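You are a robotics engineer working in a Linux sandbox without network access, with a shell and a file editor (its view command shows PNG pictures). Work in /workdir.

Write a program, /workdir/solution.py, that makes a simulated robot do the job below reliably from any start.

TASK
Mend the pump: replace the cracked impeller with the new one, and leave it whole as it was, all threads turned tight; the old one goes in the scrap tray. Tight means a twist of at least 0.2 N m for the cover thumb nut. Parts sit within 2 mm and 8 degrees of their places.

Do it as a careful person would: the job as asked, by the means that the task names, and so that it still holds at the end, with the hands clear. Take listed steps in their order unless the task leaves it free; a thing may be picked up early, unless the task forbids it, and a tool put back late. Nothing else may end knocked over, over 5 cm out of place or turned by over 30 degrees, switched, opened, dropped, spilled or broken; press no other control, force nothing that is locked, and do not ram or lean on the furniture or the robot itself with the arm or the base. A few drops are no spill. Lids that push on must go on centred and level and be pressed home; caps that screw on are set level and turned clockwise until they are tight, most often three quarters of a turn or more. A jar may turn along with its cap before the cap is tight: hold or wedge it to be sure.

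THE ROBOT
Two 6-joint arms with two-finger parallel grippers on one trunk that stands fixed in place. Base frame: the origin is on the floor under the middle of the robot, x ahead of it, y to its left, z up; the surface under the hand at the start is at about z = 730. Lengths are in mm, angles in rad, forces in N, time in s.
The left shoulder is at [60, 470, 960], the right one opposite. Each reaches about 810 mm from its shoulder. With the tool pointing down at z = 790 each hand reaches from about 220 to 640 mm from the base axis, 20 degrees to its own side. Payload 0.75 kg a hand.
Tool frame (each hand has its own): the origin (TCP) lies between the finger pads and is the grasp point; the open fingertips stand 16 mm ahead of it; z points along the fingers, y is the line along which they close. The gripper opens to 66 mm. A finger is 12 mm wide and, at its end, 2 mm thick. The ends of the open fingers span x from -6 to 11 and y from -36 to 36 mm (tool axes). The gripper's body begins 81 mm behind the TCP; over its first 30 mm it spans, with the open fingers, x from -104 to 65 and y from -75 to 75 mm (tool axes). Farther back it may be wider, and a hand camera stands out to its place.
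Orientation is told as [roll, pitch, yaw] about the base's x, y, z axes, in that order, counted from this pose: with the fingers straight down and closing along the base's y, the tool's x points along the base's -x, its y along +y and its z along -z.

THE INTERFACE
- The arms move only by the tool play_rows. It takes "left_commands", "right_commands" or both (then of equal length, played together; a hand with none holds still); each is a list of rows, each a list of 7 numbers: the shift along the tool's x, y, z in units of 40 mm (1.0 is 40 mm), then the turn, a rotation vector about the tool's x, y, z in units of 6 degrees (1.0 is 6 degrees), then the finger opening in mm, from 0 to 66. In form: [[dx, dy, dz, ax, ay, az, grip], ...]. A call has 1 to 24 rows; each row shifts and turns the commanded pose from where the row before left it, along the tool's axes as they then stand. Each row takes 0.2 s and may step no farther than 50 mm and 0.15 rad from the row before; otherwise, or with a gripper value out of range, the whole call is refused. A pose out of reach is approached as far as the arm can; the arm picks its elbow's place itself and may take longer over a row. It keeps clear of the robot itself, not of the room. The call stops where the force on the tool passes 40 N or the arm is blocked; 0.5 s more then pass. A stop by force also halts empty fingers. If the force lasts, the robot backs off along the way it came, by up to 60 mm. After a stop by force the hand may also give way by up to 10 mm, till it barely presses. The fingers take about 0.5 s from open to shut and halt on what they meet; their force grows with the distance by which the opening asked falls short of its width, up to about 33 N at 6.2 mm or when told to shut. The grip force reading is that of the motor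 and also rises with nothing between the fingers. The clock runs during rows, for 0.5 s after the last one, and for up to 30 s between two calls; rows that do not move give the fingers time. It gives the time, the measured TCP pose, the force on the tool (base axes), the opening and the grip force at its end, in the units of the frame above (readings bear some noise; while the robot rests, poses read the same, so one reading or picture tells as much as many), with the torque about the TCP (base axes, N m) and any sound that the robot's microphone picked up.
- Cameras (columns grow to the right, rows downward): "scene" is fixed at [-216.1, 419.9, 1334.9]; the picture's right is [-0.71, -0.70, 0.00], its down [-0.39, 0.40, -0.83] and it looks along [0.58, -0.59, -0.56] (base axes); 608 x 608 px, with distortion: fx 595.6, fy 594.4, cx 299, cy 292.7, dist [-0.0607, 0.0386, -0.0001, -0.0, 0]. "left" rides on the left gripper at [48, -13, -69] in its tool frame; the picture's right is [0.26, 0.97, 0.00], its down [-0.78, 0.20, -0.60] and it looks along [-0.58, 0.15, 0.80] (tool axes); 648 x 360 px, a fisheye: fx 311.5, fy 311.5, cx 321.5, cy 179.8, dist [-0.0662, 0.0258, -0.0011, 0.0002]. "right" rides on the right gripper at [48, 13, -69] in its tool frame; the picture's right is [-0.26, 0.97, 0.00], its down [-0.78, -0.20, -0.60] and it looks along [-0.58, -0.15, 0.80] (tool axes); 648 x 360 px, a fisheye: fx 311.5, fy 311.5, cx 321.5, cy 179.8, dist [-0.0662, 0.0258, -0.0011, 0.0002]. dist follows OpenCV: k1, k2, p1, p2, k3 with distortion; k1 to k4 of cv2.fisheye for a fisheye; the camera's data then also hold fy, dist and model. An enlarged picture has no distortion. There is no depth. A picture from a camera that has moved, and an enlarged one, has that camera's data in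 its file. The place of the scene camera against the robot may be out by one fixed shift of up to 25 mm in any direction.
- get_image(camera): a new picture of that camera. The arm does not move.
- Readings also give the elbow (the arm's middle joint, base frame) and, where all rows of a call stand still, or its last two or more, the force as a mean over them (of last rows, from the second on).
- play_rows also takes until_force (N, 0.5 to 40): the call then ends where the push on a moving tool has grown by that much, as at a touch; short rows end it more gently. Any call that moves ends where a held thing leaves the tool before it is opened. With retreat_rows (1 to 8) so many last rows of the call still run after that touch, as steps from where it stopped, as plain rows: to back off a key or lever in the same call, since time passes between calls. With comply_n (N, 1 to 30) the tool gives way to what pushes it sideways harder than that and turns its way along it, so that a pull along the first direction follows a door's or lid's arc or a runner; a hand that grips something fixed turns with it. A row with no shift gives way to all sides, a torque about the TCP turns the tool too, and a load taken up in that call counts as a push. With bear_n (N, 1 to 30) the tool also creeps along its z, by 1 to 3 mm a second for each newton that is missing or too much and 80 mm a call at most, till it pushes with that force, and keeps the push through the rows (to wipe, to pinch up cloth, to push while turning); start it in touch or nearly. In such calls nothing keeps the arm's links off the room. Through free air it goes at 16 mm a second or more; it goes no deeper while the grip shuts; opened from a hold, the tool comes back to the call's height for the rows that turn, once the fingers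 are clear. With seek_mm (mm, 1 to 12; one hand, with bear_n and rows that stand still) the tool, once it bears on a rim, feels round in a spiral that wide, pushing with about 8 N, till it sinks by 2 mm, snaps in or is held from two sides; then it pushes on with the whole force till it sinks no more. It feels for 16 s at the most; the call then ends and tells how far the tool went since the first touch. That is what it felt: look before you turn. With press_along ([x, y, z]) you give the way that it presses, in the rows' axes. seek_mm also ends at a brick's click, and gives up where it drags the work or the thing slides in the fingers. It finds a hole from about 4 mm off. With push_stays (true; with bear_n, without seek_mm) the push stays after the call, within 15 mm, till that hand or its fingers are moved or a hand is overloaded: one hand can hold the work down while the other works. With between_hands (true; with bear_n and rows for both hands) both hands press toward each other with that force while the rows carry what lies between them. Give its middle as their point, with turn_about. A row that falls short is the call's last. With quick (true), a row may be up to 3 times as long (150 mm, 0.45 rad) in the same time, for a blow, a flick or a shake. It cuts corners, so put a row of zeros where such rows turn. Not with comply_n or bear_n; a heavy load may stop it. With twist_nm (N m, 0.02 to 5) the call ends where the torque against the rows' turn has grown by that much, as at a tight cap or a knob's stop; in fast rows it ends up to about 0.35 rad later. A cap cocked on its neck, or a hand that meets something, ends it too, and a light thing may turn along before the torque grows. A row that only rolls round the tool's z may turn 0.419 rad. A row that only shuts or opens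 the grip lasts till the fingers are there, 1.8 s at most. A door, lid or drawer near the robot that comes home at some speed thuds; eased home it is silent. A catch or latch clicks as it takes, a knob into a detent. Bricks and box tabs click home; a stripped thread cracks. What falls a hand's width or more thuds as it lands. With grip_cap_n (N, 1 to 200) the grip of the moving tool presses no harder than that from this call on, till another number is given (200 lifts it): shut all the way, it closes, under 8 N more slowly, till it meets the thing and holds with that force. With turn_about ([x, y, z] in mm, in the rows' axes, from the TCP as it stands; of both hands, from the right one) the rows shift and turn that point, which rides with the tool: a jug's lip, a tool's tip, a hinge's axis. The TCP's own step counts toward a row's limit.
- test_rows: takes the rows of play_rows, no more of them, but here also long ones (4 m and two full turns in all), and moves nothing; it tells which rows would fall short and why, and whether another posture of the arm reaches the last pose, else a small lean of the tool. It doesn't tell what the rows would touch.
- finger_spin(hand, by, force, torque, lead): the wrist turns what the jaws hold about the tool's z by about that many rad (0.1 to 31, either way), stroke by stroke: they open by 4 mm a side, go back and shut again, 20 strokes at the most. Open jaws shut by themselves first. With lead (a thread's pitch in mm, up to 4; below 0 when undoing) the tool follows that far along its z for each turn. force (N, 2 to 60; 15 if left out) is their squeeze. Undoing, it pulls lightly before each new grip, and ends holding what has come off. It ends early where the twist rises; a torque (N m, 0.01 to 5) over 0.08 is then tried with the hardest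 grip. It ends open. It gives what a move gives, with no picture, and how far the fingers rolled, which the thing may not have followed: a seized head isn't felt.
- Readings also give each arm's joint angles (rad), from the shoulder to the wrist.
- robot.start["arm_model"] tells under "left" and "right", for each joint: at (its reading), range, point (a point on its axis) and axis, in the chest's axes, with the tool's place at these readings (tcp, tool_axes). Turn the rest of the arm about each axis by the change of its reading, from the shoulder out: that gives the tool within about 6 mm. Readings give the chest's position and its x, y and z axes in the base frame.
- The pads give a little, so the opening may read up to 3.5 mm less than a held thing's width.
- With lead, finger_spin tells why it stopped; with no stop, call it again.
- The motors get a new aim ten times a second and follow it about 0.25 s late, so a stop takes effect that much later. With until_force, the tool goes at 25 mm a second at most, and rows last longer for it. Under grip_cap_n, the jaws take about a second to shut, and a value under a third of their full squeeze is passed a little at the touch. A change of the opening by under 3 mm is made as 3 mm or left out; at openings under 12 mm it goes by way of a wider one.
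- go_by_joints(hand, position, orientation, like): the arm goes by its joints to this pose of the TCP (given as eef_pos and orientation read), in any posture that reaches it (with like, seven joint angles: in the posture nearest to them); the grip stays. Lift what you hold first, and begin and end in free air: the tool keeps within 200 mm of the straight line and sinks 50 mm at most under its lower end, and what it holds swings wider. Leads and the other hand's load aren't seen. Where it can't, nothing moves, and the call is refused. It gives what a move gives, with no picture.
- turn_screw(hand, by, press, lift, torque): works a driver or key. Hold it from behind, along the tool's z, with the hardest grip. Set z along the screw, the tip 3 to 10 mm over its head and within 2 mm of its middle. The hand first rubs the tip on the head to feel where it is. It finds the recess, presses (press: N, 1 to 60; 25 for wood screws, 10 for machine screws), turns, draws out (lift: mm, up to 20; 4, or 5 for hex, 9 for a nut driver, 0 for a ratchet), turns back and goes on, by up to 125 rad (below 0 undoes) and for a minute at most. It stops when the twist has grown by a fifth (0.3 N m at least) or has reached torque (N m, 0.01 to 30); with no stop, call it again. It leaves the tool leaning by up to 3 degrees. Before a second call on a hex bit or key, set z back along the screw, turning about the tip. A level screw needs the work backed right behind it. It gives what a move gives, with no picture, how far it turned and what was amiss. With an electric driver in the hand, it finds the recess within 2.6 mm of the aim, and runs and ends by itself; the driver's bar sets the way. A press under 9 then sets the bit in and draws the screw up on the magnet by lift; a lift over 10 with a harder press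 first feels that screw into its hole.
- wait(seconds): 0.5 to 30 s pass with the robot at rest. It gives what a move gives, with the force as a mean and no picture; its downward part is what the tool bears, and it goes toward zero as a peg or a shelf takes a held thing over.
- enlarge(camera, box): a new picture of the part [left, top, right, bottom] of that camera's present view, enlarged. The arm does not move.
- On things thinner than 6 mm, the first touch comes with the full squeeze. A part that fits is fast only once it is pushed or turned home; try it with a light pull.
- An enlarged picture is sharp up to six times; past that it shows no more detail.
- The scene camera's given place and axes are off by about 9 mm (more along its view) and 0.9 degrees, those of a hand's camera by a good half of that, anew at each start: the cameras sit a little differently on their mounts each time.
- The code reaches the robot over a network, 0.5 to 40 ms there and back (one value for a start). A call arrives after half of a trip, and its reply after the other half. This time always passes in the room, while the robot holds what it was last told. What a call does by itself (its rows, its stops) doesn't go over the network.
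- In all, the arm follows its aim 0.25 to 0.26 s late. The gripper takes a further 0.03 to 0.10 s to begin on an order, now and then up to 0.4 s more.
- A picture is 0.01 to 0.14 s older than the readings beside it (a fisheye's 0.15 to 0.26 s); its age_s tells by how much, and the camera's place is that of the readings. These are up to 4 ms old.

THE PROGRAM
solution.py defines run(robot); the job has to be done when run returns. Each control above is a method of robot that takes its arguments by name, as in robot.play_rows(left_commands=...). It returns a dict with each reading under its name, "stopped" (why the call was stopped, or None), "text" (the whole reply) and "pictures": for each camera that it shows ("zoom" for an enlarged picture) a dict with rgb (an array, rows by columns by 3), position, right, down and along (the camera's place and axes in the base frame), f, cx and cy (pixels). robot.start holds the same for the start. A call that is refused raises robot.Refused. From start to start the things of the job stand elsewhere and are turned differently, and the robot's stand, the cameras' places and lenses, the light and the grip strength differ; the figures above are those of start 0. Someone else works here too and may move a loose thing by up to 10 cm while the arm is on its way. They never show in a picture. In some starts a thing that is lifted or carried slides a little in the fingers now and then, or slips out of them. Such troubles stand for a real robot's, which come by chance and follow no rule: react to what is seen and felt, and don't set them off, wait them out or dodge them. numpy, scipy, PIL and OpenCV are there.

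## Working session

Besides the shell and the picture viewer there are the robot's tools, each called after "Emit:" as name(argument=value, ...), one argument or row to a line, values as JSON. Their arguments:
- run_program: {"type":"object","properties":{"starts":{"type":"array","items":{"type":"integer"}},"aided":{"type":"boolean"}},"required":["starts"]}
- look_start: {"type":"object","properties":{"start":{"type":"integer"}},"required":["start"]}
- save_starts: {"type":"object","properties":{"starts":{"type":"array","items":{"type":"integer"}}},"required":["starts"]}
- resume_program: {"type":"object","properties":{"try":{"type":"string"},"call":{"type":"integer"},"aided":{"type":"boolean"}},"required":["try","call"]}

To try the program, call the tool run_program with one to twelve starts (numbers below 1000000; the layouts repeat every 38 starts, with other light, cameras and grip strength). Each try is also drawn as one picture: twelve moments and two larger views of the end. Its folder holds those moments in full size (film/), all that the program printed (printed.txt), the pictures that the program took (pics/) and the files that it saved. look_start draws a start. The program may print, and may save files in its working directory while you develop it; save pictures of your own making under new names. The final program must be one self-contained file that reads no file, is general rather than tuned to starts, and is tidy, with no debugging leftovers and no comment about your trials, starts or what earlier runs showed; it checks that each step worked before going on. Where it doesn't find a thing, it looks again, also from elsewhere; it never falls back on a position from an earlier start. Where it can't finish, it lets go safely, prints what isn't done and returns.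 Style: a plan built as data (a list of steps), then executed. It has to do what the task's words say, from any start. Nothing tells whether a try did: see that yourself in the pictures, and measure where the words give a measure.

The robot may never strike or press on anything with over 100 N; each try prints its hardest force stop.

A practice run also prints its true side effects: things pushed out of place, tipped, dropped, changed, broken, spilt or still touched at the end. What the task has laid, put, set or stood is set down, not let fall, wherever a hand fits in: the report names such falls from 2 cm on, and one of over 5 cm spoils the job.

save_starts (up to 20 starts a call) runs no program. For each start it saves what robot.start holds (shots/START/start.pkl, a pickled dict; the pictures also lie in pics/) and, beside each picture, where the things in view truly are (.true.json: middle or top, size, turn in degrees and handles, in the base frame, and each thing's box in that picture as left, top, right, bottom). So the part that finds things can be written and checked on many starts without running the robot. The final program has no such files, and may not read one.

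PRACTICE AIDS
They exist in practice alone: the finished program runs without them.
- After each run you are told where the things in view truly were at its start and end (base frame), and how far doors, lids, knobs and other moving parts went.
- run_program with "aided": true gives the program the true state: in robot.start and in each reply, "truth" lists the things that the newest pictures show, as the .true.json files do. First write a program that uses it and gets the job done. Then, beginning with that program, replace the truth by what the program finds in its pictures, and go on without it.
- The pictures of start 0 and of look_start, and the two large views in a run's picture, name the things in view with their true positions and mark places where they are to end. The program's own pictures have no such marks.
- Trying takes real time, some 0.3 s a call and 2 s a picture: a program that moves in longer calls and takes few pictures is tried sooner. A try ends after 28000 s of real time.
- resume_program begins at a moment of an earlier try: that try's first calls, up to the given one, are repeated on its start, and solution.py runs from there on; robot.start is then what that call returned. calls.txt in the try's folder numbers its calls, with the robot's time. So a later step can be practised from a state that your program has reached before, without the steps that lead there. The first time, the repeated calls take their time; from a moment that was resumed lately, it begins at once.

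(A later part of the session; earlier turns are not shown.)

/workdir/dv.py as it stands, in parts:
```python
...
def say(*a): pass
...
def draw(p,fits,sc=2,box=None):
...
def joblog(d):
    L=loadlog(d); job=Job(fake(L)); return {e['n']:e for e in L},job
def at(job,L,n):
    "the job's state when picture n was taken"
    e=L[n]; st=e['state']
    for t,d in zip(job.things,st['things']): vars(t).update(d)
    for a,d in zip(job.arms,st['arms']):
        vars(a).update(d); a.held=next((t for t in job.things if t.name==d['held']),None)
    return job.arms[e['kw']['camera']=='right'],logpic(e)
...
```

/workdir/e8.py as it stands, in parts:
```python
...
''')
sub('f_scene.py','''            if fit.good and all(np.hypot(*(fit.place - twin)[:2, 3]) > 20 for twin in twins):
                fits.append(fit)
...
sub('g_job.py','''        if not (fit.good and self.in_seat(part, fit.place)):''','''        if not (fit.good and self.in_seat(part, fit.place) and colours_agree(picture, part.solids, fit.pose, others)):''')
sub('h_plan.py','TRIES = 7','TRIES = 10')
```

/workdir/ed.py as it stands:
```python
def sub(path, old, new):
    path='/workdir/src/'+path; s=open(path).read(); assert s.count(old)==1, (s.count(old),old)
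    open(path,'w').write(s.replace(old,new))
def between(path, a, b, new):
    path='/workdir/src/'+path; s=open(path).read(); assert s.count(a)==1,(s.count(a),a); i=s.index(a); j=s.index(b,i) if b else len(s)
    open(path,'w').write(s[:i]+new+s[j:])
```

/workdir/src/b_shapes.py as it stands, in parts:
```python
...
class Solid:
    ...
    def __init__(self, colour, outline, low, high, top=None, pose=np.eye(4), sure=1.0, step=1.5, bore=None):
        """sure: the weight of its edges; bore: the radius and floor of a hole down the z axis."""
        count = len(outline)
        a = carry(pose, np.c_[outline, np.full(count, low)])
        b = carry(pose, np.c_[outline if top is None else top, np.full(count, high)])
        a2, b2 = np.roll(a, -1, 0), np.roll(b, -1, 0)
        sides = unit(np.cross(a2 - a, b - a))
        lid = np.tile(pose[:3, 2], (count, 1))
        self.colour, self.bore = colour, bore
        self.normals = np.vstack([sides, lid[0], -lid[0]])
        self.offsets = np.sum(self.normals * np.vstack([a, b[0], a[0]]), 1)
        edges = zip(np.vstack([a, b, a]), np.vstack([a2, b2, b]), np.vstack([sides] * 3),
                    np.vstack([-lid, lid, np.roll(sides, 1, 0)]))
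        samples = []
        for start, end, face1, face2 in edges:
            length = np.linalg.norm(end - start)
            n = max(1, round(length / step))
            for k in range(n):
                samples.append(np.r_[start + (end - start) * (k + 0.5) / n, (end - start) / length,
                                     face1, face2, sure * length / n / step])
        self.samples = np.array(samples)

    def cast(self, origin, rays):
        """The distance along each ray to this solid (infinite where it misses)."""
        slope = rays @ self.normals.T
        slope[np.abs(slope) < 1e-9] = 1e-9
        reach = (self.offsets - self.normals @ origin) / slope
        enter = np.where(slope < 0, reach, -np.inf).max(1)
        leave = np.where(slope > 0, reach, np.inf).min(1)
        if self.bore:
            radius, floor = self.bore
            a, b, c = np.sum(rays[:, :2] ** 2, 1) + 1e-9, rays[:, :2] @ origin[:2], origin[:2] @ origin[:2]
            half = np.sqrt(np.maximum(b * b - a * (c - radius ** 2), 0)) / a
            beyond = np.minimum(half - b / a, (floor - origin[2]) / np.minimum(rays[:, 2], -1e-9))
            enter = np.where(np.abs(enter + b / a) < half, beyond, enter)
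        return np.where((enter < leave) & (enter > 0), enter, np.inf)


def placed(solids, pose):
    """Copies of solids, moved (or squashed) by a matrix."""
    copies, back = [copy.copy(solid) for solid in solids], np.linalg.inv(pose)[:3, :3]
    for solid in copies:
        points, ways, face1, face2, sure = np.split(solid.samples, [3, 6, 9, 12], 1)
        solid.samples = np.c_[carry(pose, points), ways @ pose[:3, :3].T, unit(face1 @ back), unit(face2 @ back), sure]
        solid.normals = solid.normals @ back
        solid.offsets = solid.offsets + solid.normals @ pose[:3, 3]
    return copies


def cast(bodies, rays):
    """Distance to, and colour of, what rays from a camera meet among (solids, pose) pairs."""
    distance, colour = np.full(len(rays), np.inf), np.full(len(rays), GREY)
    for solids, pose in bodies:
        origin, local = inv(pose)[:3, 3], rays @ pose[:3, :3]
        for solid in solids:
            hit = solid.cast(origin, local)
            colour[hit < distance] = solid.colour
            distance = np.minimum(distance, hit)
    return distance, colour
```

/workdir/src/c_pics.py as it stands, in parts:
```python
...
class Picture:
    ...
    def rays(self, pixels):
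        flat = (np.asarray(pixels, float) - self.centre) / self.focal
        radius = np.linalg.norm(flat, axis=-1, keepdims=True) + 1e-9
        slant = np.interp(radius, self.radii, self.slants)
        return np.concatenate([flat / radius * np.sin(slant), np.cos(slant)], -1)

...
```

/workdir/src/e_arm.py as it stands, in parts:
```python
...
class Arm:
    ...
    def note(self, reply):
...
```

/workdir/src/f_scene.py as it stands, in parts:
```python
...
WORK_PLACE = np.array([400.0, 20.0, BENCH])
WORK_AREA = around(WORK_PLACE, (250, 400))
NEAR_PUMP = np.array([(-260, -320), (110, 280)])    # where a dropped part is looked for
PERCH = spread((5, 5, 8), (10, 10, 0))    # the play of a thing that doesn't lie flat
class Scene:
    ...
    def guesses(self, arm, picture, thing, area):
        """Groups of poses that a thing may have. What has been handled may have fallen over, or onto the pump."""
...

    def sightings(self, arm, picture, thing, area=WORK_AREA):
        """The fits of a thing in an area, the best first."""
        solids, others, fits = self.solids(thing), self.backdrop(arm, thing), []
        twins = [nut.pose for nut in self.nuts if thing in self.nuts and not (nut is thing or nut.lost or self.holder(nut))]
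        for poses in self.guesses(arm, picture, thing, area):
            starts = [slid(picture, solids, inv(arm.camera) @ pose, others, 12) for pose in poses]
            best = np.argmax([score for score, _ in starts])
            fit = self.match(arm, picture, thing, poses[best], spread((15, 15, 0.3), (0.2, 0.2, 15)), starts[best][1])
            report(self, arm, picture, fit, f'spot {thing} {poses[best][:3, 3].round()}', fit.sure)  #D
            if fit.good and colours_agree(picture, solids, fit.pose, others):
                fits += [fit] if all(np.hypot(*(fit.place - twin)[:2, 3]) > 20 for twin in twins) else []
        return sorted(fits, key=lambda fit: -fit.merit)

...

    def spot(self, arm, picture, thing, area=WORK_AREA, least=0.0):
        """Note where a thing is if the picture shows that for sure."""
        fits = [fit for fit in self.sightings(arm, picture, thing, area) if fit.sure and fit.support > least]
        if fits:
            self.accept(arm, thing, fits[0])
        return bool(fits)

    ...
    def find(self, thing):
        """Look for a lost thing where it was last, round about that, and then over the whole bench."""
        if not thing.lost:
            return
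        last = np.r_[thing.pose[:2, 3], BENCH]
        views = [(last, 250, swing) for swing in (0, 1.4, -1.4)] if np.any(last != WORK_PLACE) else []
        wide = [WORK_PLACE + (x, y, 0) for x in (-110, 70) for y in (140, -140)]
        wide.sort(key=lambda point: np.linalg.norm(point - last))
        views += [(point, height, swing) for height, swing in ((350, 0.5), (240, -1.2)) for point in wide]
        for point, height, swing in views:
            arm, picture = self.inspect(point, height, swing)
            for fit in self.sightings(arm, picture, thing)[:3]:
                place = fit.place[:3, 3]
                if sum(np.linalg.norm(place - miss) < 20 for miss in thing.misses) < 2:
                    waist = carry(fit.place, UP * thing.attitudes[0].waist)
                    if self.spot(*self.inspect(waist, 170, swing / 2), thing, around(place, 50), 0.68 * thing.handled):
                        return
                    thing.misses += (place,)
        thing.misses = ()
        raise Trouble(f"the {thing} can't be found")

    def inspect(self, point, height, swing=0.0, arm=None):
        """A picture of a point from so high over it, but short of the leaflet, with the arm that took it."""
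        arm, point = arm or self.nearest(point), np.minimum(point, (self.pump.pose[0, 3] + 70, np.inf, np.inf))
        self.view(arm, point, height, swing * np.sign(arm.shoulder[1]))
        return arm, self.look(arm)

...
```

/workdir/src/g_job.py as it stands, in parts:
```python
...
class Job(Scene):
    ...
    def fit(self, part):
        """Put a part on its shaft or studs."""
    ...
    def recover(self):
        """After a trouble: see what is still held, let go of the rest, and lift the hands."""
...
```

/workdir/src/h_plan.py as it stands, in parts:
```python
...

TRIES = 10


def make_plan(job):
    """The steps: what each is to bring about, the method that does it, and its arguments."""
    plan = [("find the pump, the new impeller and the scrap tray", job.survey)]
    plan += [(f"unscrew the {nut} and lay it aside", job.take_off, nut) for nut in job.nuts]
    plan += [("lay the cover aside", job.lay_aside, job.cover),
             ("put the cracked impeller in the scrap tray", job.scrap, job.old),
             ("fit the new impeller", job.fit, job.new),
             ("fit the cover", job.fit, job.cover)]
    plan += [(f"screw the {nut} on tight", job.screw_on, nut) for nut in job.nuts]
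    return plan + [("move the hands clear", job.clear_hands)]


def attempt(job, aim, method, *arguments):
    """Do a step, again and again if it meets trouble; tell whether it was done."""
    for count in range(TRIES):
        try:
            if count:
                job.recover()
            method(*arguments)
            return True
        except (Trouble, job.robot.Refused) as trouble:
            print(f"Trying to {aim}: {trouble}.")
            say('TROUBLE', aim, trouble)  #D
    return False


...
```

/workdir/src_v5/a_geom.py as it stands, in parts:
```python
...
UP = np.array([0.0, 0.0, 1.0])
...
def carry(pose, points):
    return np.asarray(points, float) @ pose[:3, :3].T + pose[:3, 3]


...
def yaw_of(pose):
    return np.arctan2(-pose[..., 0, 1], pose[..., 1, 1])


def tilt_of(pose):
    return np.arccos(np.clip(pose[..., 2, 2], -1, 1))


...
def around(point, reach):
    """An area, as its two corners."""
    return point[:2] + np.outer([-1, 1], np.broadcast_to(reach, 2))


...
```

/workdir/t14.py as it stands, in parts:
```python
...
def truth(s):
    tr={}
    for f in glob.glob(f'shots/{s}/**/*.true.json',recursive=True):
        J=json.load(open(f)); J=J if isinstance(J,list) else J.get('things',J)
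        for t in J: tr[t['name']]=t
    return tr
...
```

```bash
cd /workdir && grep -vE ' pump (OK|no)|settled' runs/035_start40/dev.txt | cut -c1-200 | grep -E 'DROPPED|LIES|RESULT|TROUBLE|grip|choose|resight|down|hold|STOP' | head -70; grep -E 'spot' runs/035_start40/dev.txt | cut -c1-200 | head -60
```

```text
[168 0s] choose cracked impeller 13.11 ('right', '(397.8,-5.1,840.6 y59.7 t8.1)', 'leans', array([0.12, 0.17]))
[177 318s] grip cracked impeller F=[4.2, 4.9, 1.6] M=[-0.15, 0.17, 0.04] open=16.1 ff=33.2 lag=[  2. -14.   6.  -3.  -3.  -1.]
[181 323s] r hold cracked impeller 0.75/260 waist [ 2.4 -0.1 10.8] change [-0.1 -0.6  0. ] (396.3,-13.2,842.3 y0.2 t0.2) T(398,-8,864 y0 t1) open 16.4
[181 323s] choose cracked impeller 1.7 ('right', '(397.8,-5.1,840.6 y44.8 t8.1)', 'leans', array([0.11, 0.19]))
[181 323s] choose cracked impeller 1.7 ('right', '(397.8,-5.1,840.6 y44.8 t8.1)', 'leans', array([0.11, 0.19]))
[189 336s] DROPPED cracked impeller (397.8,-5.1,840.6 y44.8 t8.1)
[189 336s] LIES T(521,-236,755 y-122 t90)
[246 758s] TROUBLE scrap the cracked impeller can't be found
[305 1196s] TROUBLE scrap the cracked impeller can't be found
[363 1627s] TROUBLE scrap the cracked impeller can't be found
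[421 2060s] TROUBLE scrap the cracked impeller can't be found
[482 2522s] TROUBLE scrap the cracked impeller can't be found
[543 2976s] TROUBLE scrap the cracked impeller can't be found
[595 3368s] TROUBLE scrap the cracked impeller can't be found
[653 3804s] TROUBLE scrap the cracked impeller can't be found
[714 4226s] TROUBLE scrap the cracked impeller can't be found
[776 4682s] TROUBLE scrap the cracked impeller can't be found
[776 4682s] RESULT False T(521,-236,755 y-122 t90)
[193 344s] l spot cracked impeller [398. -10. 782.] no 0.07/183 arm [-0.  0. -0.  0.  0.  0.] (394.7,-11.4,782.0 y32.1 t0.0) T(521,-236,755 y-122 t90)
[193 344s] l spot cracked impeller [398. -10. 796.] no 0.09/211 arm [-0. -0.  0. -0.  0. -0.] (394.4,-3.7,796.0 y27.9 t0.0) T(521,-236,755 y-122 t90)
[193 344s] l spot cracked impeller [398. -10. 810.] no 0.13/254 arm [ 0.  0.  0.  0. -0.  0.] (400.3,-10.5,810.0 y47.7 t0.0) T(521,-236,755 y-122 t90)
[193 344s] l spot cracked impeller [ 504. -206.  730.] no 0.28/110 arm [-0. -0.  0. -0.  0.  0.] (521.4,-220.8,730.0 y52.4 t0.0) T(521,-236,755 y-122 t90)
[193 344s] l spot cracked impeller [ 184. -130.  730.] no 0.10/122 arm [-0.  0.  0. -0.  0.  0.] (190.5,-139.1,730.0 y37.5 t0.0) T(521,-236,755 y-122 t90)
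[193 344s] l spot cracked impeller [ 188. -208.  730.] no 0.12/119 arm [ 0.  0. -0.  0. -0. -0.] (190.0,-200.9,730.0 y31.9 t0.0) T(521,-236,755 y-122 t90)
[193 344s] l spot cracked impeller [ 194. -110.  730.] no 0.18/72 arm [-0. -0.  0. -0.  0. -0.] (190.3,-110.2,730.0 y24.9 t0.0) T(521,-236,755 y-122 t90)
[193 344s] l spot cracked impeller [388.  38. 810.] no 0.21/260 arm [-0. -0. -0. -0.  0. -0.] (385.1,42.5,810.0 y63.4 t0.0) T(521,-236,755 y-122 t90)
[193 344s] l spot cracked impeller [380.   6. 810.] no 0.09/262 arm [ 0.  0.  0.  0. -0.  0.] (373.6,3.7,810.0 y71.2 t0.0) T(521,-236,755 y-122 t90)
[193 344s] l spot cracked impeller [ 489. -254.  755.] OK 0.84/105 arm [ 0.  0. -0.  0. -0.  0.] (506.8,-257.4,755.4 y56.2 t90.0) T(521,-236,755 y-122 t90)
[193 344s] l spot cracked impeller [433. -91. 755.] no 0.43/92 arm [-0.  0.  0.  0.  0. -0.] (430.2,-97.3,755.4 y0.4 t90.0) T(521,-236,755 y-122 t90)
[193 344s] l spot cracked impeller [ 186. -159.  755.] no 0.24/101 arm [ 0. -0.  0. -0. -0.  0.] (188.8,-159.9,755.4 y91.5 t90.0) T(521,-236,755 y-122 t90)
[193 344s] l spot cracked impeller [ 159. -193.  755.] no 0.13/99 arm [ 0.  0. -0.  0. -0.  0.] (179.1,-188.6,755.4 y-48.0 t90.0) T(521,-236,755 y-122 t90)
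[193 344s] l spot cracked impeller [413.  71. 835.] no 0.25/160 arm [ 0. -0. -0. -0. -0. -0.] (416.4,65.3,835.4 y-138.8 t90.0) T(521,-236,755 y-122 t90)
[193 344s] l spot cracked impeller [367.  57. 835.] no 0.39/186 arm [-0. -0. -0. -0.  0. -0.] (369.2,52.1,835.4 y-60.1 t90.0) T(521,-236,755 y-122 t90)
[193 344s] l spot cracked impeller [ 531. -229.  767.] no 0.37/99 arm [ 0. -0. -0. -0. -0. -0.] (524.7,-231.4,767.4 y-151.5 t136.9) T(521,-236,755 y-122 t90)
[193 344s] l spot cracked impeller [ 191. -145.  767.] no 0.52/183 arm [-0.  0. -0.  0.  0.  0.] (204.0,-143.5,764.9 y-0.3 t123.7) T(521,-236,755 y-122 t90)
[193 344s] l spot cracked impeller [ 497. -216.  767.] no 0.26/136 arm [-0. -0.  0. -0.  0.  0.] (503.1,-228.5,767.4 y109.8 t136.9) T(521,-236,755 y-122 t90)
[193 344s] l spot cracked impeller [ 205. -199.  767.] OK 0.63/159 arm [-0.  0. -0.  0.  0. -0.] (203.4,-185.9,763.6 y-0.1 t124.0) T(521,-236,755 y-122 t90)
[197 381s] r spot cracked impeller [398. -10. 782.] no 0.00/0 arm [-0.  -0.6 -0.1 -0.1  0.1 -0. ] (400.8,-10.6,781.9 y44.0 t0.1) T(521,-236,755 y-122 t90)
[197 381s] r spot cracked impeller [398. -10. 796.] no 0.00/0 arm [0. 0. 0. 0. 0. 0.] (398.3,-10.0,796.0 y44.8 t0.0) T(521,-236,755 y-122 t90)
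[197 381s] r spot cracked impeller [398. -10. 810.] no 0.00/0 arm [ 0.3 -1.6 -0.5 -0.3 -0.  -0.1] (401.9,-12.0,809.7 y43.8 t0.2) T(521,-236,755 y-122 t90)
[197 381s] r spot cracked impeller [ 507. -229.  730.] no 0.23/250 arm [0. 0. 0. 0. 0. 0.] (517.7,-232.1,730.0 y58.6 t0.0) T(521,-236,755 y-122 t90)
[197 381s] r spot cracked impeller [ 527. -264.  755.] no 0.21/180 arm [ 0. -0. -0.  0.  0. -0.] (523.2,-260.6,755.4 y133.9 t90.0) T(521,-236,755 y-122 t90)
[197 381s] r spot cracked impeller [ 525. -270.  767.] no 0.25/201 arm [ 0. -0. -0.  0. -0. -0.] (521.7,-267.1,767.4 y135.3 t136.9) T(521,-236,755 y-122 t90)
[197 381s] r spot cracked impeller [ 479. -233.  767.] no 0.08/203 arm [-0.  0.  0.  0. -0. -0.] (475.4,-242.4,767.4 y107.4 t136.9) T(521,-236,755 y-122 t90)
[197 381s] r spot cracked impeller [ 521. -285.  767.] no 0.01/150 arm [ 0.  0.  0. -0.  0.  0.] (523.5,-283.1,767.4 y-121.9 t136.9) T(521,-236,755 y-122 t90)
[197 381s] r spot cracked impeller [ 471. -253.  767.] no 0.02/188 arm [ 0. -0. -0. -0.  0.  0.] (476.3,-244.2,767.4 y-118.8 t136.9) T(521,-236,755 y-122 t90)
[201 400s] l spot cracked impeller [398. -10. 782.] no 0.03/163 arm [ 0. -0.  0. -0. -0. -0.] (409.9,-10.8,782.0 y40.7 t0.0) T(521,-236,755 y-122 t90)
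[201 400s] l spot cracked impeller [398. -10. 796.] no 0.13/245 arm [ 0.  0.  0.  0. -0. -0.] (408.8,-8.0,796.0 y29.4 t0.0) T(521,-236,755 y-122 t90)
[201 400s] l spot cracked impeller [398. -10. 810.] no 0.12/289 arm [ 0. -0.  0. -0. -0. -0.] (400.0,-10.2,810.0 y31.2 t0.0) T(521,-236,755 y-122 t90)
[201 400s] l spot cracked impeller [ 504. -208.  730.] no 0.30/137 arm [ 0. -0.  0. -0. -0. -0.] (514.8,-219.2,730.0 y62.2 t0.0) T(521,-236,755 y-122 t90)
[201 400s] l spot cracked impeller [188. 122. 730.] no 0.07/134 arm [ 0.  0.  0.  0. -0. -0.] (189.8,133.3,730.0 y40.2 t0.0) T(521,-236,755 y-122 t90)
[201 400s] l spot cracked impeller [ 508. -230.  730.] no 0.31/137 arm [-0.  0. -0.  0.  0.  0.] (515.0,-219.4,730.0 y62.1 t0.0) T(521,-236,755 y-122 t90)
[201 400s] l spot cracked impeller [186. 100. 730.] no 0.10/105 arm [-0.  0. -0.  0.  0. -0.] (188.1,101.9,730.0 y34.7 t0.0) T(521,-236,755 y-122 t90)
[201 400s] l spot cracked impeller [390.  14. 810.] no 0.16/260 arm [ 0.  0. -0.  0. -0. -0.] (388.3,10.4,810.0 y25.7 t0.0) T(521,-236,755 y-122 t90)
[201 400s] l spot cracked impeller [396. -42. 810.] no 0.11/247 arm [-0.  0. -0.  0.  0.  0.] (395.0,-40.5,810.0 y75.8 t0.0) T(521,-236,755 y-122 t90)
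[201 400s] l spot cracked impeller [ 489. -256.  755.] OK 0.77/100 arm [-0.  0. -0.  0.  0.  0.] (507.2,-258.9,755.4 y57.1 t90.0) T(521,-236,755 y-122 t90)
[201 400s] l spot cracked impeller [144. 128. 755.] no 0.16/80 arm [ 0.  0.  0.  0. -0. -0.] (140.3,134.2,755.4 y15.3 t90.0) T(521,-236,755 y-122 t90)
[201 400s] l spot cracked impeller [136. 168. 755.] OK 0.64/124 arm [ 0. -0.  0. -0. -0. -0.] (137.8,162.1,771.5 y1.7 t128.8) T(521,-236,755 y-122 t90)
[201 400s] l spot cracked impeller [152. 148. 755.] no 0.16/79 arm [-0.  0. -0.  0.  0.  0.] (140.0,135.8,755.4 y13.4 t90.0) T(521,-236,755 y-122 t90)
[201 400s] l spot cracked impeller [371. -11. 835.] no 0.19/181 arm [ 0.  0. -0.  0.  0.  0.] (372.6,-17.6,835.4 y45.5 t90.0) T(521,-236,755 y-122 t90)
[201 400s] l spot cracked impeller [408.   1. 835.] no 0.20/142 arm [-0. -0. -0. -0.  0.  0.] (411.5,0.0,835.4 y134.1 t90.0) T(521,-236,755 y-122 t90)
[201 400s] l spot cracked impeller [ 521. -249.  767.] no 0.20/84 arm [ 0.  0. -0.  0.  0. -0.] (509.5,-241.7,767.4 y120.8 t136.9) T(521,-236,755 y-122 t90)
[201 400s] l spot cracked impeller [166. 163. 767.] OK 0.65/126 arm [-0.  0.  0.  0.  0.  0.] (138.7,161.2,772.5 y-12.7 t129.2) T(521,-236,755 y-122 t90)
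[201 400s] l spot cracked impeller [146. 192. 767.] no 0.24/59 arm [ 0.  0.  0.  0. -0.  0.] (132.6,197.1,767.4 y6.3 t136.9) T(521,-236,755 y-122 t90)
[201 400s] l spot cracked impeller [197. 107. 767.] no 0.54/184 arm [-0. -0. -0. -0.  0. -0.] (203.1,109.4,766.9 y-0.2 t123.4) T(521,-236,755 y-122 t90)
[201 400s] l spot cracked impeller [372.  73. 847.] no 0.17/104 arm [-0. -0.  0. -0.  0. -0.] (378.8,71.2,847.4 y-45.5 t136.9) T(521,-236,755 y-122 t90)
[205 437s] r spot cracked impeller [398. -10. 782.] no 0.00/0 arm [0. 0. 0. 0. 0. 0.] (398.3,-10.0,782.0 y44.8 t0.0) T(521,-236,755 y-122 t90)
[205 437s] r spot cracked impeller [398. -10. 796.] no 0.00/0 arm [0. 0. 0. 0. 0. 0.] (398.3,-10.0,796.0 y44.8 t0.0) T(521,-236,755 y-122 t90)
[205 437s] r spot cracked impeller [398. -10. 810.] no 0.00/0 arm [0. 0. 0. 0. 0. 0.] (398.3,-10.0,810.0 y44.8 t0.0) T(521,-236,755 y-122 t90)
[205 437s] r spot cracked impeller [ 507. -229.  730.] no 0.21/248 arm [ 0. -0.  0. -0. -0.  0.] (516.5,-228.8,730.0 y48.2 t0.0) T(521,-236,755 y-122 t90)
[205 437s] r spot cracked impeller [ 525. -261.  755.] no 0.19/183 arm [ 0. -0. -0. -0. -0.  0.] (524.9,-259.4,755.4 y136.8 t90.0) T(521,-236,755 y-122 t90)
[205 437s] r spot cracked impeller [ 515. -231.  767.] no 0.16/162 arm [-0.  0.  0. -0.  0. -0.] (515.8,-239.7,767.4 y-108.6 t136.9) T(521,-236,755 y-122 t90)
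[205 437s] r spot cracked impeller [ 466. -232.  767.] no 0.07/205 arm [-0.  0. -0.  0. -0. -0.] (465.1,-236.0,767.4 y59.1 t136.9) T(521,-236,755 y-122 t90)
[205 437s] r spot cracked impeller [ 465. -255.  767.] no 0.06/189 arm [ 0.1 -0.   0.   0.   0.   0. ] (479.2,-247.0,767.4 y-107.3 t136.9) T(521,-236,755 y-122 t90)
[209 454s] l spot cracked impeller [398. -10. 782.] no 0.31/44 arm [-0. -0.  0. -0. -0. -0.] (400.8,-12.2,782.0 y44.8 t0.0) T(521,-236,755 y-122 t90)
[209 454s] l spot cracked impeller [398. -10. 796.] no 0.05/34 arm [-0. -0.  0.  0.  0. -0.] (396.9,-11.3,796.0 y58.9 t0.0) T(521,-236,755 y-122 t90)
[209 454s] l spot cracked impeller [398. -10. 810.] no 0.16/25 arm [-0.  0.  0.  0. -0.  0.] (395.2,-25.7,810.0 y79.7 t0.0) T(521,-236,755 y-122 t90)
[209 454s] l spot cracked impeller [215. 111. 767.] no 0.54/257 arm [ 0. -0.  0. -0. -0. -0.] (217.6,119.2,766.6 y-179.6 t122.4) T(521,-236,755 y-122 t90)
```

View /workdir/runs/035_start40/film.png

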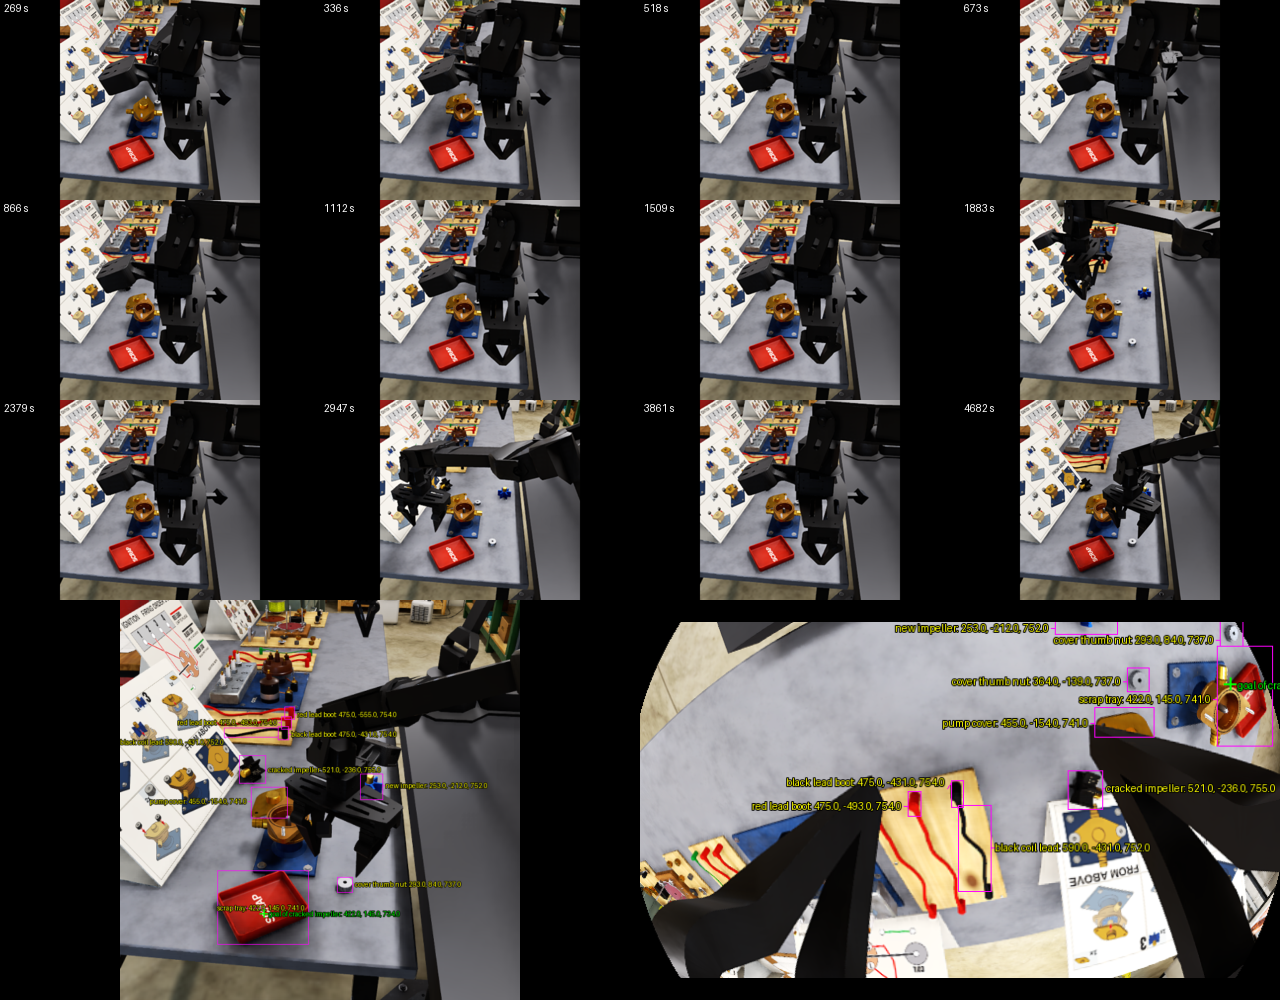

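```bash
cd /workdir && ls -la --time-style=full-iso runs/033_start40/film.png runs/034_start40/film.png runs/035_start40/film.png runs/035_start40/dev.txt x4.py x3.py; cat t32.py; cat t14.py; python - <<'EOF'
import json,glob,numpy as np
from t14 import *
N=np.array([truth(s)['new impeller']['centre'] for s in range(38)]); T=np.array([truth(s)['scrap tray']['centre'] for s in range(38)])
print(N.min(0),N.max(0),T.min(0),T.max(0))
EOF
```

```text
-rw-r--r-- 1 agent agent 1285756 1970-01-01 00:00:00.000000000 +0000 runs/033_start40/film.png
-rw-r--r-- 1 agent agent 1154784 1970-01-01 00:00:00.000000000 +0000 runs/034_start40/film.png
-rw-r--r-- 1 agent agent  348875 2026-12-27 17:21:26.725692232 +0000 runs/035_start40/dev.txt
-rw-r--r-- 1 agent agent 1266661 1970-01-01 00:00:00.000000000 +0000 runs/035_start40/film.png
-rw-r--r-- 1 agent agent    1258 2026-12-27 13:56:43.074146636 +0000 x3.py
-rw-r--r-- 1 agent agent    1380 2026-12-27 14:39:34.523099920 +0000 x4.py
# offline search: t32.py RUN thing from to
from dv import *
import dv
run,name,a,b=sys.argv[1],sys.argv[2],int(sys.argv[3]),int(sys.argv[4])
L,job=joblog('runs/'+run); ims=[]
names={'nut0':'cover thumb nut','nut1':'cover thumb nut','cover':'pump cover','old':'cracked impeller','new':'new impeller'}
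for n in range(a,b+1):
    if n in L and L[n]['name']=='get_image':
        arm,p=at(job,L,n); arm.note(L[n-1]['r'])
        th=job.nuts[int(name[-1])] if 'nut' in name else getattr(job,name); th.lost=th.handled=True; th.seated=False
        f=arm.sight(p,job.solids(job.pump),job.pump.pose,job.backdrop(arm,job.pump))
        if f.sure: arm.learn(f)
        t=time.time(); fits=job.sightings(arm,p,th)
        T=[(x['centre'],x['yaw'],x['tilt']) for x in L[n]['r'].get('truth',[]) if x['name']==names[name]]
        print(n,f'{time.time()-t:.1f}s',T)
        for f in fits[:3]:
            print('     ',f'{f.support:.2f}/{f.seen:.0f}',carry(f.place,UP*7).round(),np.degrees([yaw_of(f.place),tilt_of(f.place)]).round(),getattr(f,'fill',''))
            q=p.project(carry(f.pose,UP*7)); im=draw(p,[f],3); c=cv2.getRectSubPix(im,(300,300),tuple(map(float,q*3)))
            cv2.putText(c,f'{n} {f.support:.2f}/{f.seen:.0f} t{np.degrees(tilt_of(f.place)):.0f}',(4,18),0,.6,(0,255,255),2); ims.append(c)
if ims: mont(ims[:24],'v/a.png',6)
from dv import *
def truth(s):
    tr={}
    for f in glob.glob(f'shots/{s}/**/*.true.json',recursive=True):
        J=json.load(open(f)); J=J if isinstance(J,list) else J.get('things',J)
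        for t in J: tr[t['name']]=t
    return tr
if __name__=='__main__':
  for s in range(38):
    tr=truth(s); P=np.array(tr['pump cover']['centre'])
    o=[]
    for n,t in tr.items():
        if 'leaflet' in n and 'pump' in n or n in('new impeller','scrap tray'): o.append(f"{n[:8]} {(np.array(t['centre'])-P*[1,1,0]).astype(int).tolist()} y{t['yaw']:.0f}"+(f" {t['size']}" if s==0 else ''))
    print(s,P[:2].astype(int),tr['pump cover']['yaw'],' | '.join(sorted(o)))
  print(list(tr))
  st=pickle.load(open('shots/0/start.pkl','rb')); print(st['arm_model']['left']['range'],st['arm_model']['right']['range'])
[ 214. -230.  752.] [541. 199. 752.] [ 289. -139.  741.] [542. 295. 741.]
```

```bash
cd /workdir && cp -r src src_v6 && cat > e9.py <<'EOF'
from ed import *
sub('f_scene.py', '''WORK_AREA = around(WORK_PLACE, (250, 400))''', '''WORK_AREA = np.array([(195, -380), (650, 420)])''')
sub('f_scene.py', '''NEAR_PUMP = np.array([(-260, -320), (110, 280)])''', '''NEAR_PUMP = np.array([(-320, -320), (150, 280)])''')
sub('f_scene.py', '''    def sightings(self, arm, picture, thing, area=WORK_AREA):
        """The fits of a thing in an area, the best first."""
''', '''    def sightings(self, arm, picture, thing, area=WORK_AREA, leads=()):
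        """The fits of a thing in an area, or near poses that it has seemed to have; the best first."""
''')
sub('f_scene.py', '''        for poses in self.guesses(arm, picture, thing, area):
''', '''        for poses in (*leads, *self.guesses(arm, picture, thing, area)):
''')
sub('f_scene.py', '''    def spot(self, arm, picture, thing, area=WORK_AREA, least=0.0):
        """Note where a thing is if the picture shows that for sure."""
        fits = [fit for fit in self.sightings(arm, picture, thing, area) if fit.sure and fit.support > least]
''', '''    def spot(self, arm, picture, thing, area=WORK_AREA, least=0.0, leads=()):
        """Note where a thing is if the picture shows that for sure."""
        fits = [fit for fit in self.sightings(arm, picture, thing, area, leads) if fit.sure and fit.support > least]
''')
sub('f_scene.py', '''                    waist = carry(fit.place, UP * thing.attitudes[0].waist)
                    if self.spot(*self.inspect(waist, 170, swing / 2), thing, around(place, 50), 0.68 * thing.handled):
''', '''                    closer = self.inspect(carry(fit.place, UP * thing.attitudes[0].waist), 170, swing / 2)
                    if self.spot(*closer, thing, around(place, 50), 0.68 * thing.handled, [[fit.place]]):
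''')
between('h_plan.py', 'TRIES = 10', '\n\n\ndef make_plan', 'TRIES = 10\nREPEATS = 3                 # how often a step may meet the very same trouble')
between('h_plan.py', '    for count in range(TRIES):', '\n\ndef run', '''    troubles = []
    while len(troubles) < TRIES and all(troubles.count(trouble) <= REPEATS for trouble in troubles):
        try:
            if troubles:
                job.recover()
            method(*arguments)
            return True
        except (Trouble, job.robot.Refused) as trouble:
            troubles.append(str(trouble))
            print(f"Trying to {aim}: {trouble}.")
            say('TROUBLE', aim, trouble)  #D
    return False
''')
EOF
python e9.py && cat dv.py | head -60 && cat > t43.py <<'EOF'
from dv import *
import dv, cProfile, pstats
L,job=joblog('runs/035_start40')
th=job.old
arm,p=at(job,L,193); arm.note(L[192]['r']); th.lost=th.handled=True; th.seated=False
t=time.time(); pr=cProfile.Profile(); pr.enable(); fits=job.sightings(arm,p,th); pr.disable(); print(time.time()-t)
pstats.Stats(pr).sort_stats('cumtime').print_stats(14)
for f in fits: print(f.support,f.seen,f.place[:3,3].round(),np.degrees([yaw_of(f.place),tilt_of(f.place)]).round())
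lead=[f for f in fits if f.place[0,3]>400][0].place
arm,p=at(job,L,197); arm.note(L[196]['r']); th.lost=th.handled=True; th.seated=False
fits=job.sightings(arm,p,th,around(lead[:3,3],50),[[lead]])
for f in fits: print(f.support,f.seen,f.place[:3,3].round(),np.degrees([yaw_of(f.place),tilt_of(f.place)]).round())
cv2.imwrite('v/a.png',draw(p,fits[:1],2))
EOF
timeout 300 python t43.py 2>&1 | tail -45 | cut -c1-170
```

```text
import glob,json,pickle,sys,copy,time
from mont import mont
def say(*a): pass
for f in sorted(glob.glob('src/[a-y]_*.py')): exec(compile(open(f).read(),f,'exec'))
np.set_printoptions(precision=2,suppress=True,linewidth=200)
def loadraw(f):
    d=json.load(open(f[:-4]+'.json')); d['rgb']=cv2.imread(f)[...,::-1].copy(); return d
def loadpic(f):
    d=loadraw(f); p=Picture(d); p.raw=d['rgb']; return p
def loadlog(d):
    f=open(d+'/log.pkl','rb'); L=[]
    while True:
        try: e=pickle.load(f)
        except Exception: break
        L+= e if isinstance(e,list) else [e]
    return L
class FakeRobot:
    def __init__(s,d,L=None):
        s.start=dict((L or loadlog(d))[0]['r']); s.start['pictures']={h:loadraw(f'{d}/pics/000_{h}.png') for h in('left','right','scene')}
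shifted=placed
def draw(p,fits,sc=2,box=None):
    im=cv2.resize(p.raw[...,::-1],None,fx=sc,fy=sc,interpolation=cv2.INTER_CUBIC)
    for f in fits:
        if not hasattr(f,'misses'): continue
        px=p.project(carry(f.pose,f.edges.points))
        for q,m,c in zip(px,f.misses,f.clear):
            cv2.circle(im,tuple(np.round(((q+.5)*sc-.5)*16).astype(int)),16,(0,255,0) if c>.25 and abs(m)<1.2 else (255,0,255),-1,cv2.LINE_AA,4)
    if box: im=im[box[1]*sc:box[3]*sc,box[0]*sc:box[2]*sc]
    return im
def classim(p):
    pal=np.array([[160,160,160],[0,200,255],[255,80,0],[0,0,255],[0,0,0],[0,0,0],[0,0,0],[0,0,0]],np.float32)
    return (p.colours@pal).clip(0,255).astype(np.uint8)
def plot(series,size=(520,400),title=''):
    im=np.full((size[1],size[0],3),255,np.uint8); A=np.vstack([np.c_[x,y] for x,y in series]); lo,hi=A.min(0),A.max(0); hi=np.maximum(hi,lo+1e-9)
    f=lambda p:(int(45+(p[0]-lo[0])/(hi[0]-lo[0])*(size[0]-60)),int(size[1]-25-(p[1]-lo[1])/(hi[1]-lo[1])*(size[1]-45)))
    for k in(0,1):
        st=10**np.floor(np.log10((hi[k]-lo[k])/2)); st*=1 if (hi[k]-lo[k])/st<10 else 2
        for v in np.arange(np.ceil(lo[k]/st),hi[k]/st)*st:
            a,b=(lo.copy(),hi.copy()); a[k]=b[k]=v; cv2.line(im,f(a),f(b),(120,)*3 if abs(v)<1e-9 else (225,)*3)
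            cv2.putText(im,'%g'%round(v,5),(f(a)[0]-10,size[1]-8) if k==0 else (2,f(a)[1]+4),0,.38,(0,0,0))
    C=[(255,0,0),(0,140,0),(0,0,255),(200,0,200),(0,160,200),(0,0,0),(160,160,0),(100,100,255)]
    for i,(x,y) in enumerate(series):
        for p in zip(x,y): cv2.circle(im,f(p),2,C[i%8],-1)
    cv2.putText(im,title,(50,13),0,.45,(0,0,0)); return im
def logpic(e):
    v=list(e['pics'].values())[0]; d=dict(v,rgb=cv2.imdecode(v['rgb'],1)); p=Picture(d); p.raw=d['rgb']; return p
def wire(p,polys,pose,im=None,sc=1,col=(0,255,0)):
    if im is None: im=cv2.resize(p.raw[...,::-1],None,fx=sc,fy=sc,interpolation=cv2.INTER_CUBIC)
    for P in polys:
        px=(p.project(carry(pose,P))+.5)*sc-.5
        cv2.polylines(im,[np.round(px*16).astype(np.int32)],True,col,1,cv2.LINE_AA,4)
    return im
def ring(o,z): return np.c_[o,np.full(len(o),z)]
def fake(L):
    R=FakeRobot.__new__(FakeRobot); R.start=dict(L[0]['r']); R.start['pictures']={k:dict(v,rgb=cv2.imdecode(v['rgb'],1)) for k,v in L[0]['pics'].items()}; return R
def tpose(t): return upright(np.array(t['centre'])-[0,0,t['size'][2]/2],np.radians(t['yaw']+90))
def joblog(d):
    L=loadlog(d); job=Job(fake(L)); return {e['n']:e for e in L},job
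def at(job,L,n):
    "the job's state when picture n was taken"
31.182093620300293
         2922600 function calls (2922535 primitive calls) in 31.182 seconds

   Ordered by: cumulative time
   List reduced from 307 to 14 due to restriction <14>

   ncalls  tottime  percall  cumtime  percall filename:lineno(function)
        1    0.007    0.007   31.182   31.182 src/f_scene.py:191(sightings)
      613    0.187    0.000   25.806    0.042 src/c_pics.py:79(__init__)
     1848    0.527    0.000   24.820    0.013 src/b_shapes.py:74(cast)
   116157    9.664    0.000   24.016    0.000 src/b_shapes.py:47(cast)
     1839    0.018    0.000   16.600    0.009 src/c_pics.py:93(<genexpr>)
   269495   15.633    0.000   15.633    0.000 {method 'reduce' of 'numpy.ufunc' objects}
       19    0.001    0.000   15.525    0.817 src/f_scene.py:173(match)
       53    0.010    0.000   15.135    0.286 src/e_arm.py:159(sight)
      295    0.175    0.001   15.073    0.051 src/c_pics.py:125(slid)
       53    0.097    0.002   14.834    0.280 src/c_pics.py:192(__init__)
   116474    0.053    0.000    7.038    0.000 {method 'max' of 'numpy.ndarray' objects}
   116464    0.050    0.000    6.998    0.000 {method 'min' of 'numpy.ndarray' objects}


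0.8418192601296025 105.7386967852623 [ 506. -257.  755.] [56. 90.]
0.8344877231909752 106.18560363656141 [ 506. -256.  755.] [56. 90.]
0.8803282382708014 203.2032769923538 [ 507. -260.  755.] [58. 90.]
0.8796304271640356 203.2035919649384 [ 507. -260.  755.] [58. 90.]
```

```bash
cd /workdir && cat > e10.py <<'EOF'
from ed import *
sub('b_shapes.py', '''        self.colour, self.bore = colour, bore
''', '''        self.colour, self.bore, self.middle = colour, bore, np.mean([a, b], (0, 1))
        self.radius = np.linalg.norm([a, b] - self.middle, axis=2).max()
''')
between('b_shapes.py', '    def cast(self, origin, rays):', '        if self.bore:', '''    def may_meet(self, origin, rays):
        """Which of the rays pass through the ball round this solid."""
        away = self.middle - origin
        tangent = away @ away - self.radius ** 2
        return np.flatnonzero(rays @ away > (tangent ** 0.5 if tangent > 0 else -np.inf))

    def cast(self, origin, rays):
        """The distance along each ray to this solid (infinite where it misses)."""
        slope = self.normals @ rays.T
        slope[np.abs(slope) < 1e-9] = 1e-9
        reach = (self.offsets - self.normals @ origin)[:, None] / slope
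        enter = np.where(slope < 0, reach, -np.inf).max(0)
        leave = np.where(slope > 0, reach, np.inf).min(0)
''')
sub('b_shapes.py', '''        solid.normals = solid.normals @ back
''', '''        solid.middle, solid.normals = carry(pose, solid.middle), solid.normals @ back
''')
sub('b_shapes.py', '''            hit = solid.cast(origin, local)
            colour[hit < distance] = solid.colour
            distance = np.minimum(distance, hit)
''', '''            aimed = solid.may_meet(origin, local)
            if len(aimed):
                hit = solid.cast(origin, local[aimed])
                nearer = hit < distance[aimed]
                distance[aimed[nearer]], colour[aimed[nearer]] = hit[nearer], solid.colour
''')
EOF
python e10.py && timeout 300 python t43.py 2>&1 | tail -45 | cut -c1-150; nproc; uptime
```

```text
9.854373931884766
         3722340 function calls (3722275 primitive calls) in 9.854 seconds

   Ordered by: cumulative time
   List reduced from 317 to 14 due to restriction <14>

   ncalls  tottime  percall  cumtime  percall filename:lineno(function)
        1    0.007    0.007    9.854    9.854 src/f_scene.py:191(sightings)
      295    0.168    0.001    4.825    0.016 src/c_pics.py:125(slid)
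      613    0.161    0.000    4.759    0.008 src/c_pics.py:79(__init__)
       19    0.001    0.000    4.639    0.244 src/f_scene.py:173(match)
       53    0.010    0.000    4.235    0.080 src/e_arm.py:159(sight)
       53    0.090    0.002    3.929    0.074 src/c_pics.py:192(__init__)
     1848    0.508    0.000    3.696    0.002 src/b_shapes.py:81(cast)
     1839    0.012    0.000    2.562    0.001 src/c_pics.py:93(<genexpr>)
     2152    0.684    0.000    1.905    0.001 src/c_pics.py:65(shows)
    37630    1.513    0.000    1.847    0.000 src/b_shapes.py:54(cast)
   106521    1.804    0.000    1.804    0.000 {method 'reduce' of 'numpy.ufunc' objects}
   116157    0.692    0.000    1.184    0.000 src/b_shapes.py:48(may_meet)
      318    0.036    0.000    0.951    0.003 src/c_pics.py:115(find)


0.8418192601296025 105.7386967852623 [ 506. -257.  755.] [56. 90.]
0.8344877231909752 106.18560363656141 [ 506. -256.  755.] [56. 90.]
0.8803282382708014 203.2032769923538 [ 507. -260.  755.] [58. 90.]
0.8796304271640356 203.2035919649384 [ 507. -260.  755.] [58. 90.]
2
 17:33:31 up 13:03,  0 users,  load average: 0.60, 0.24, 0.20
```

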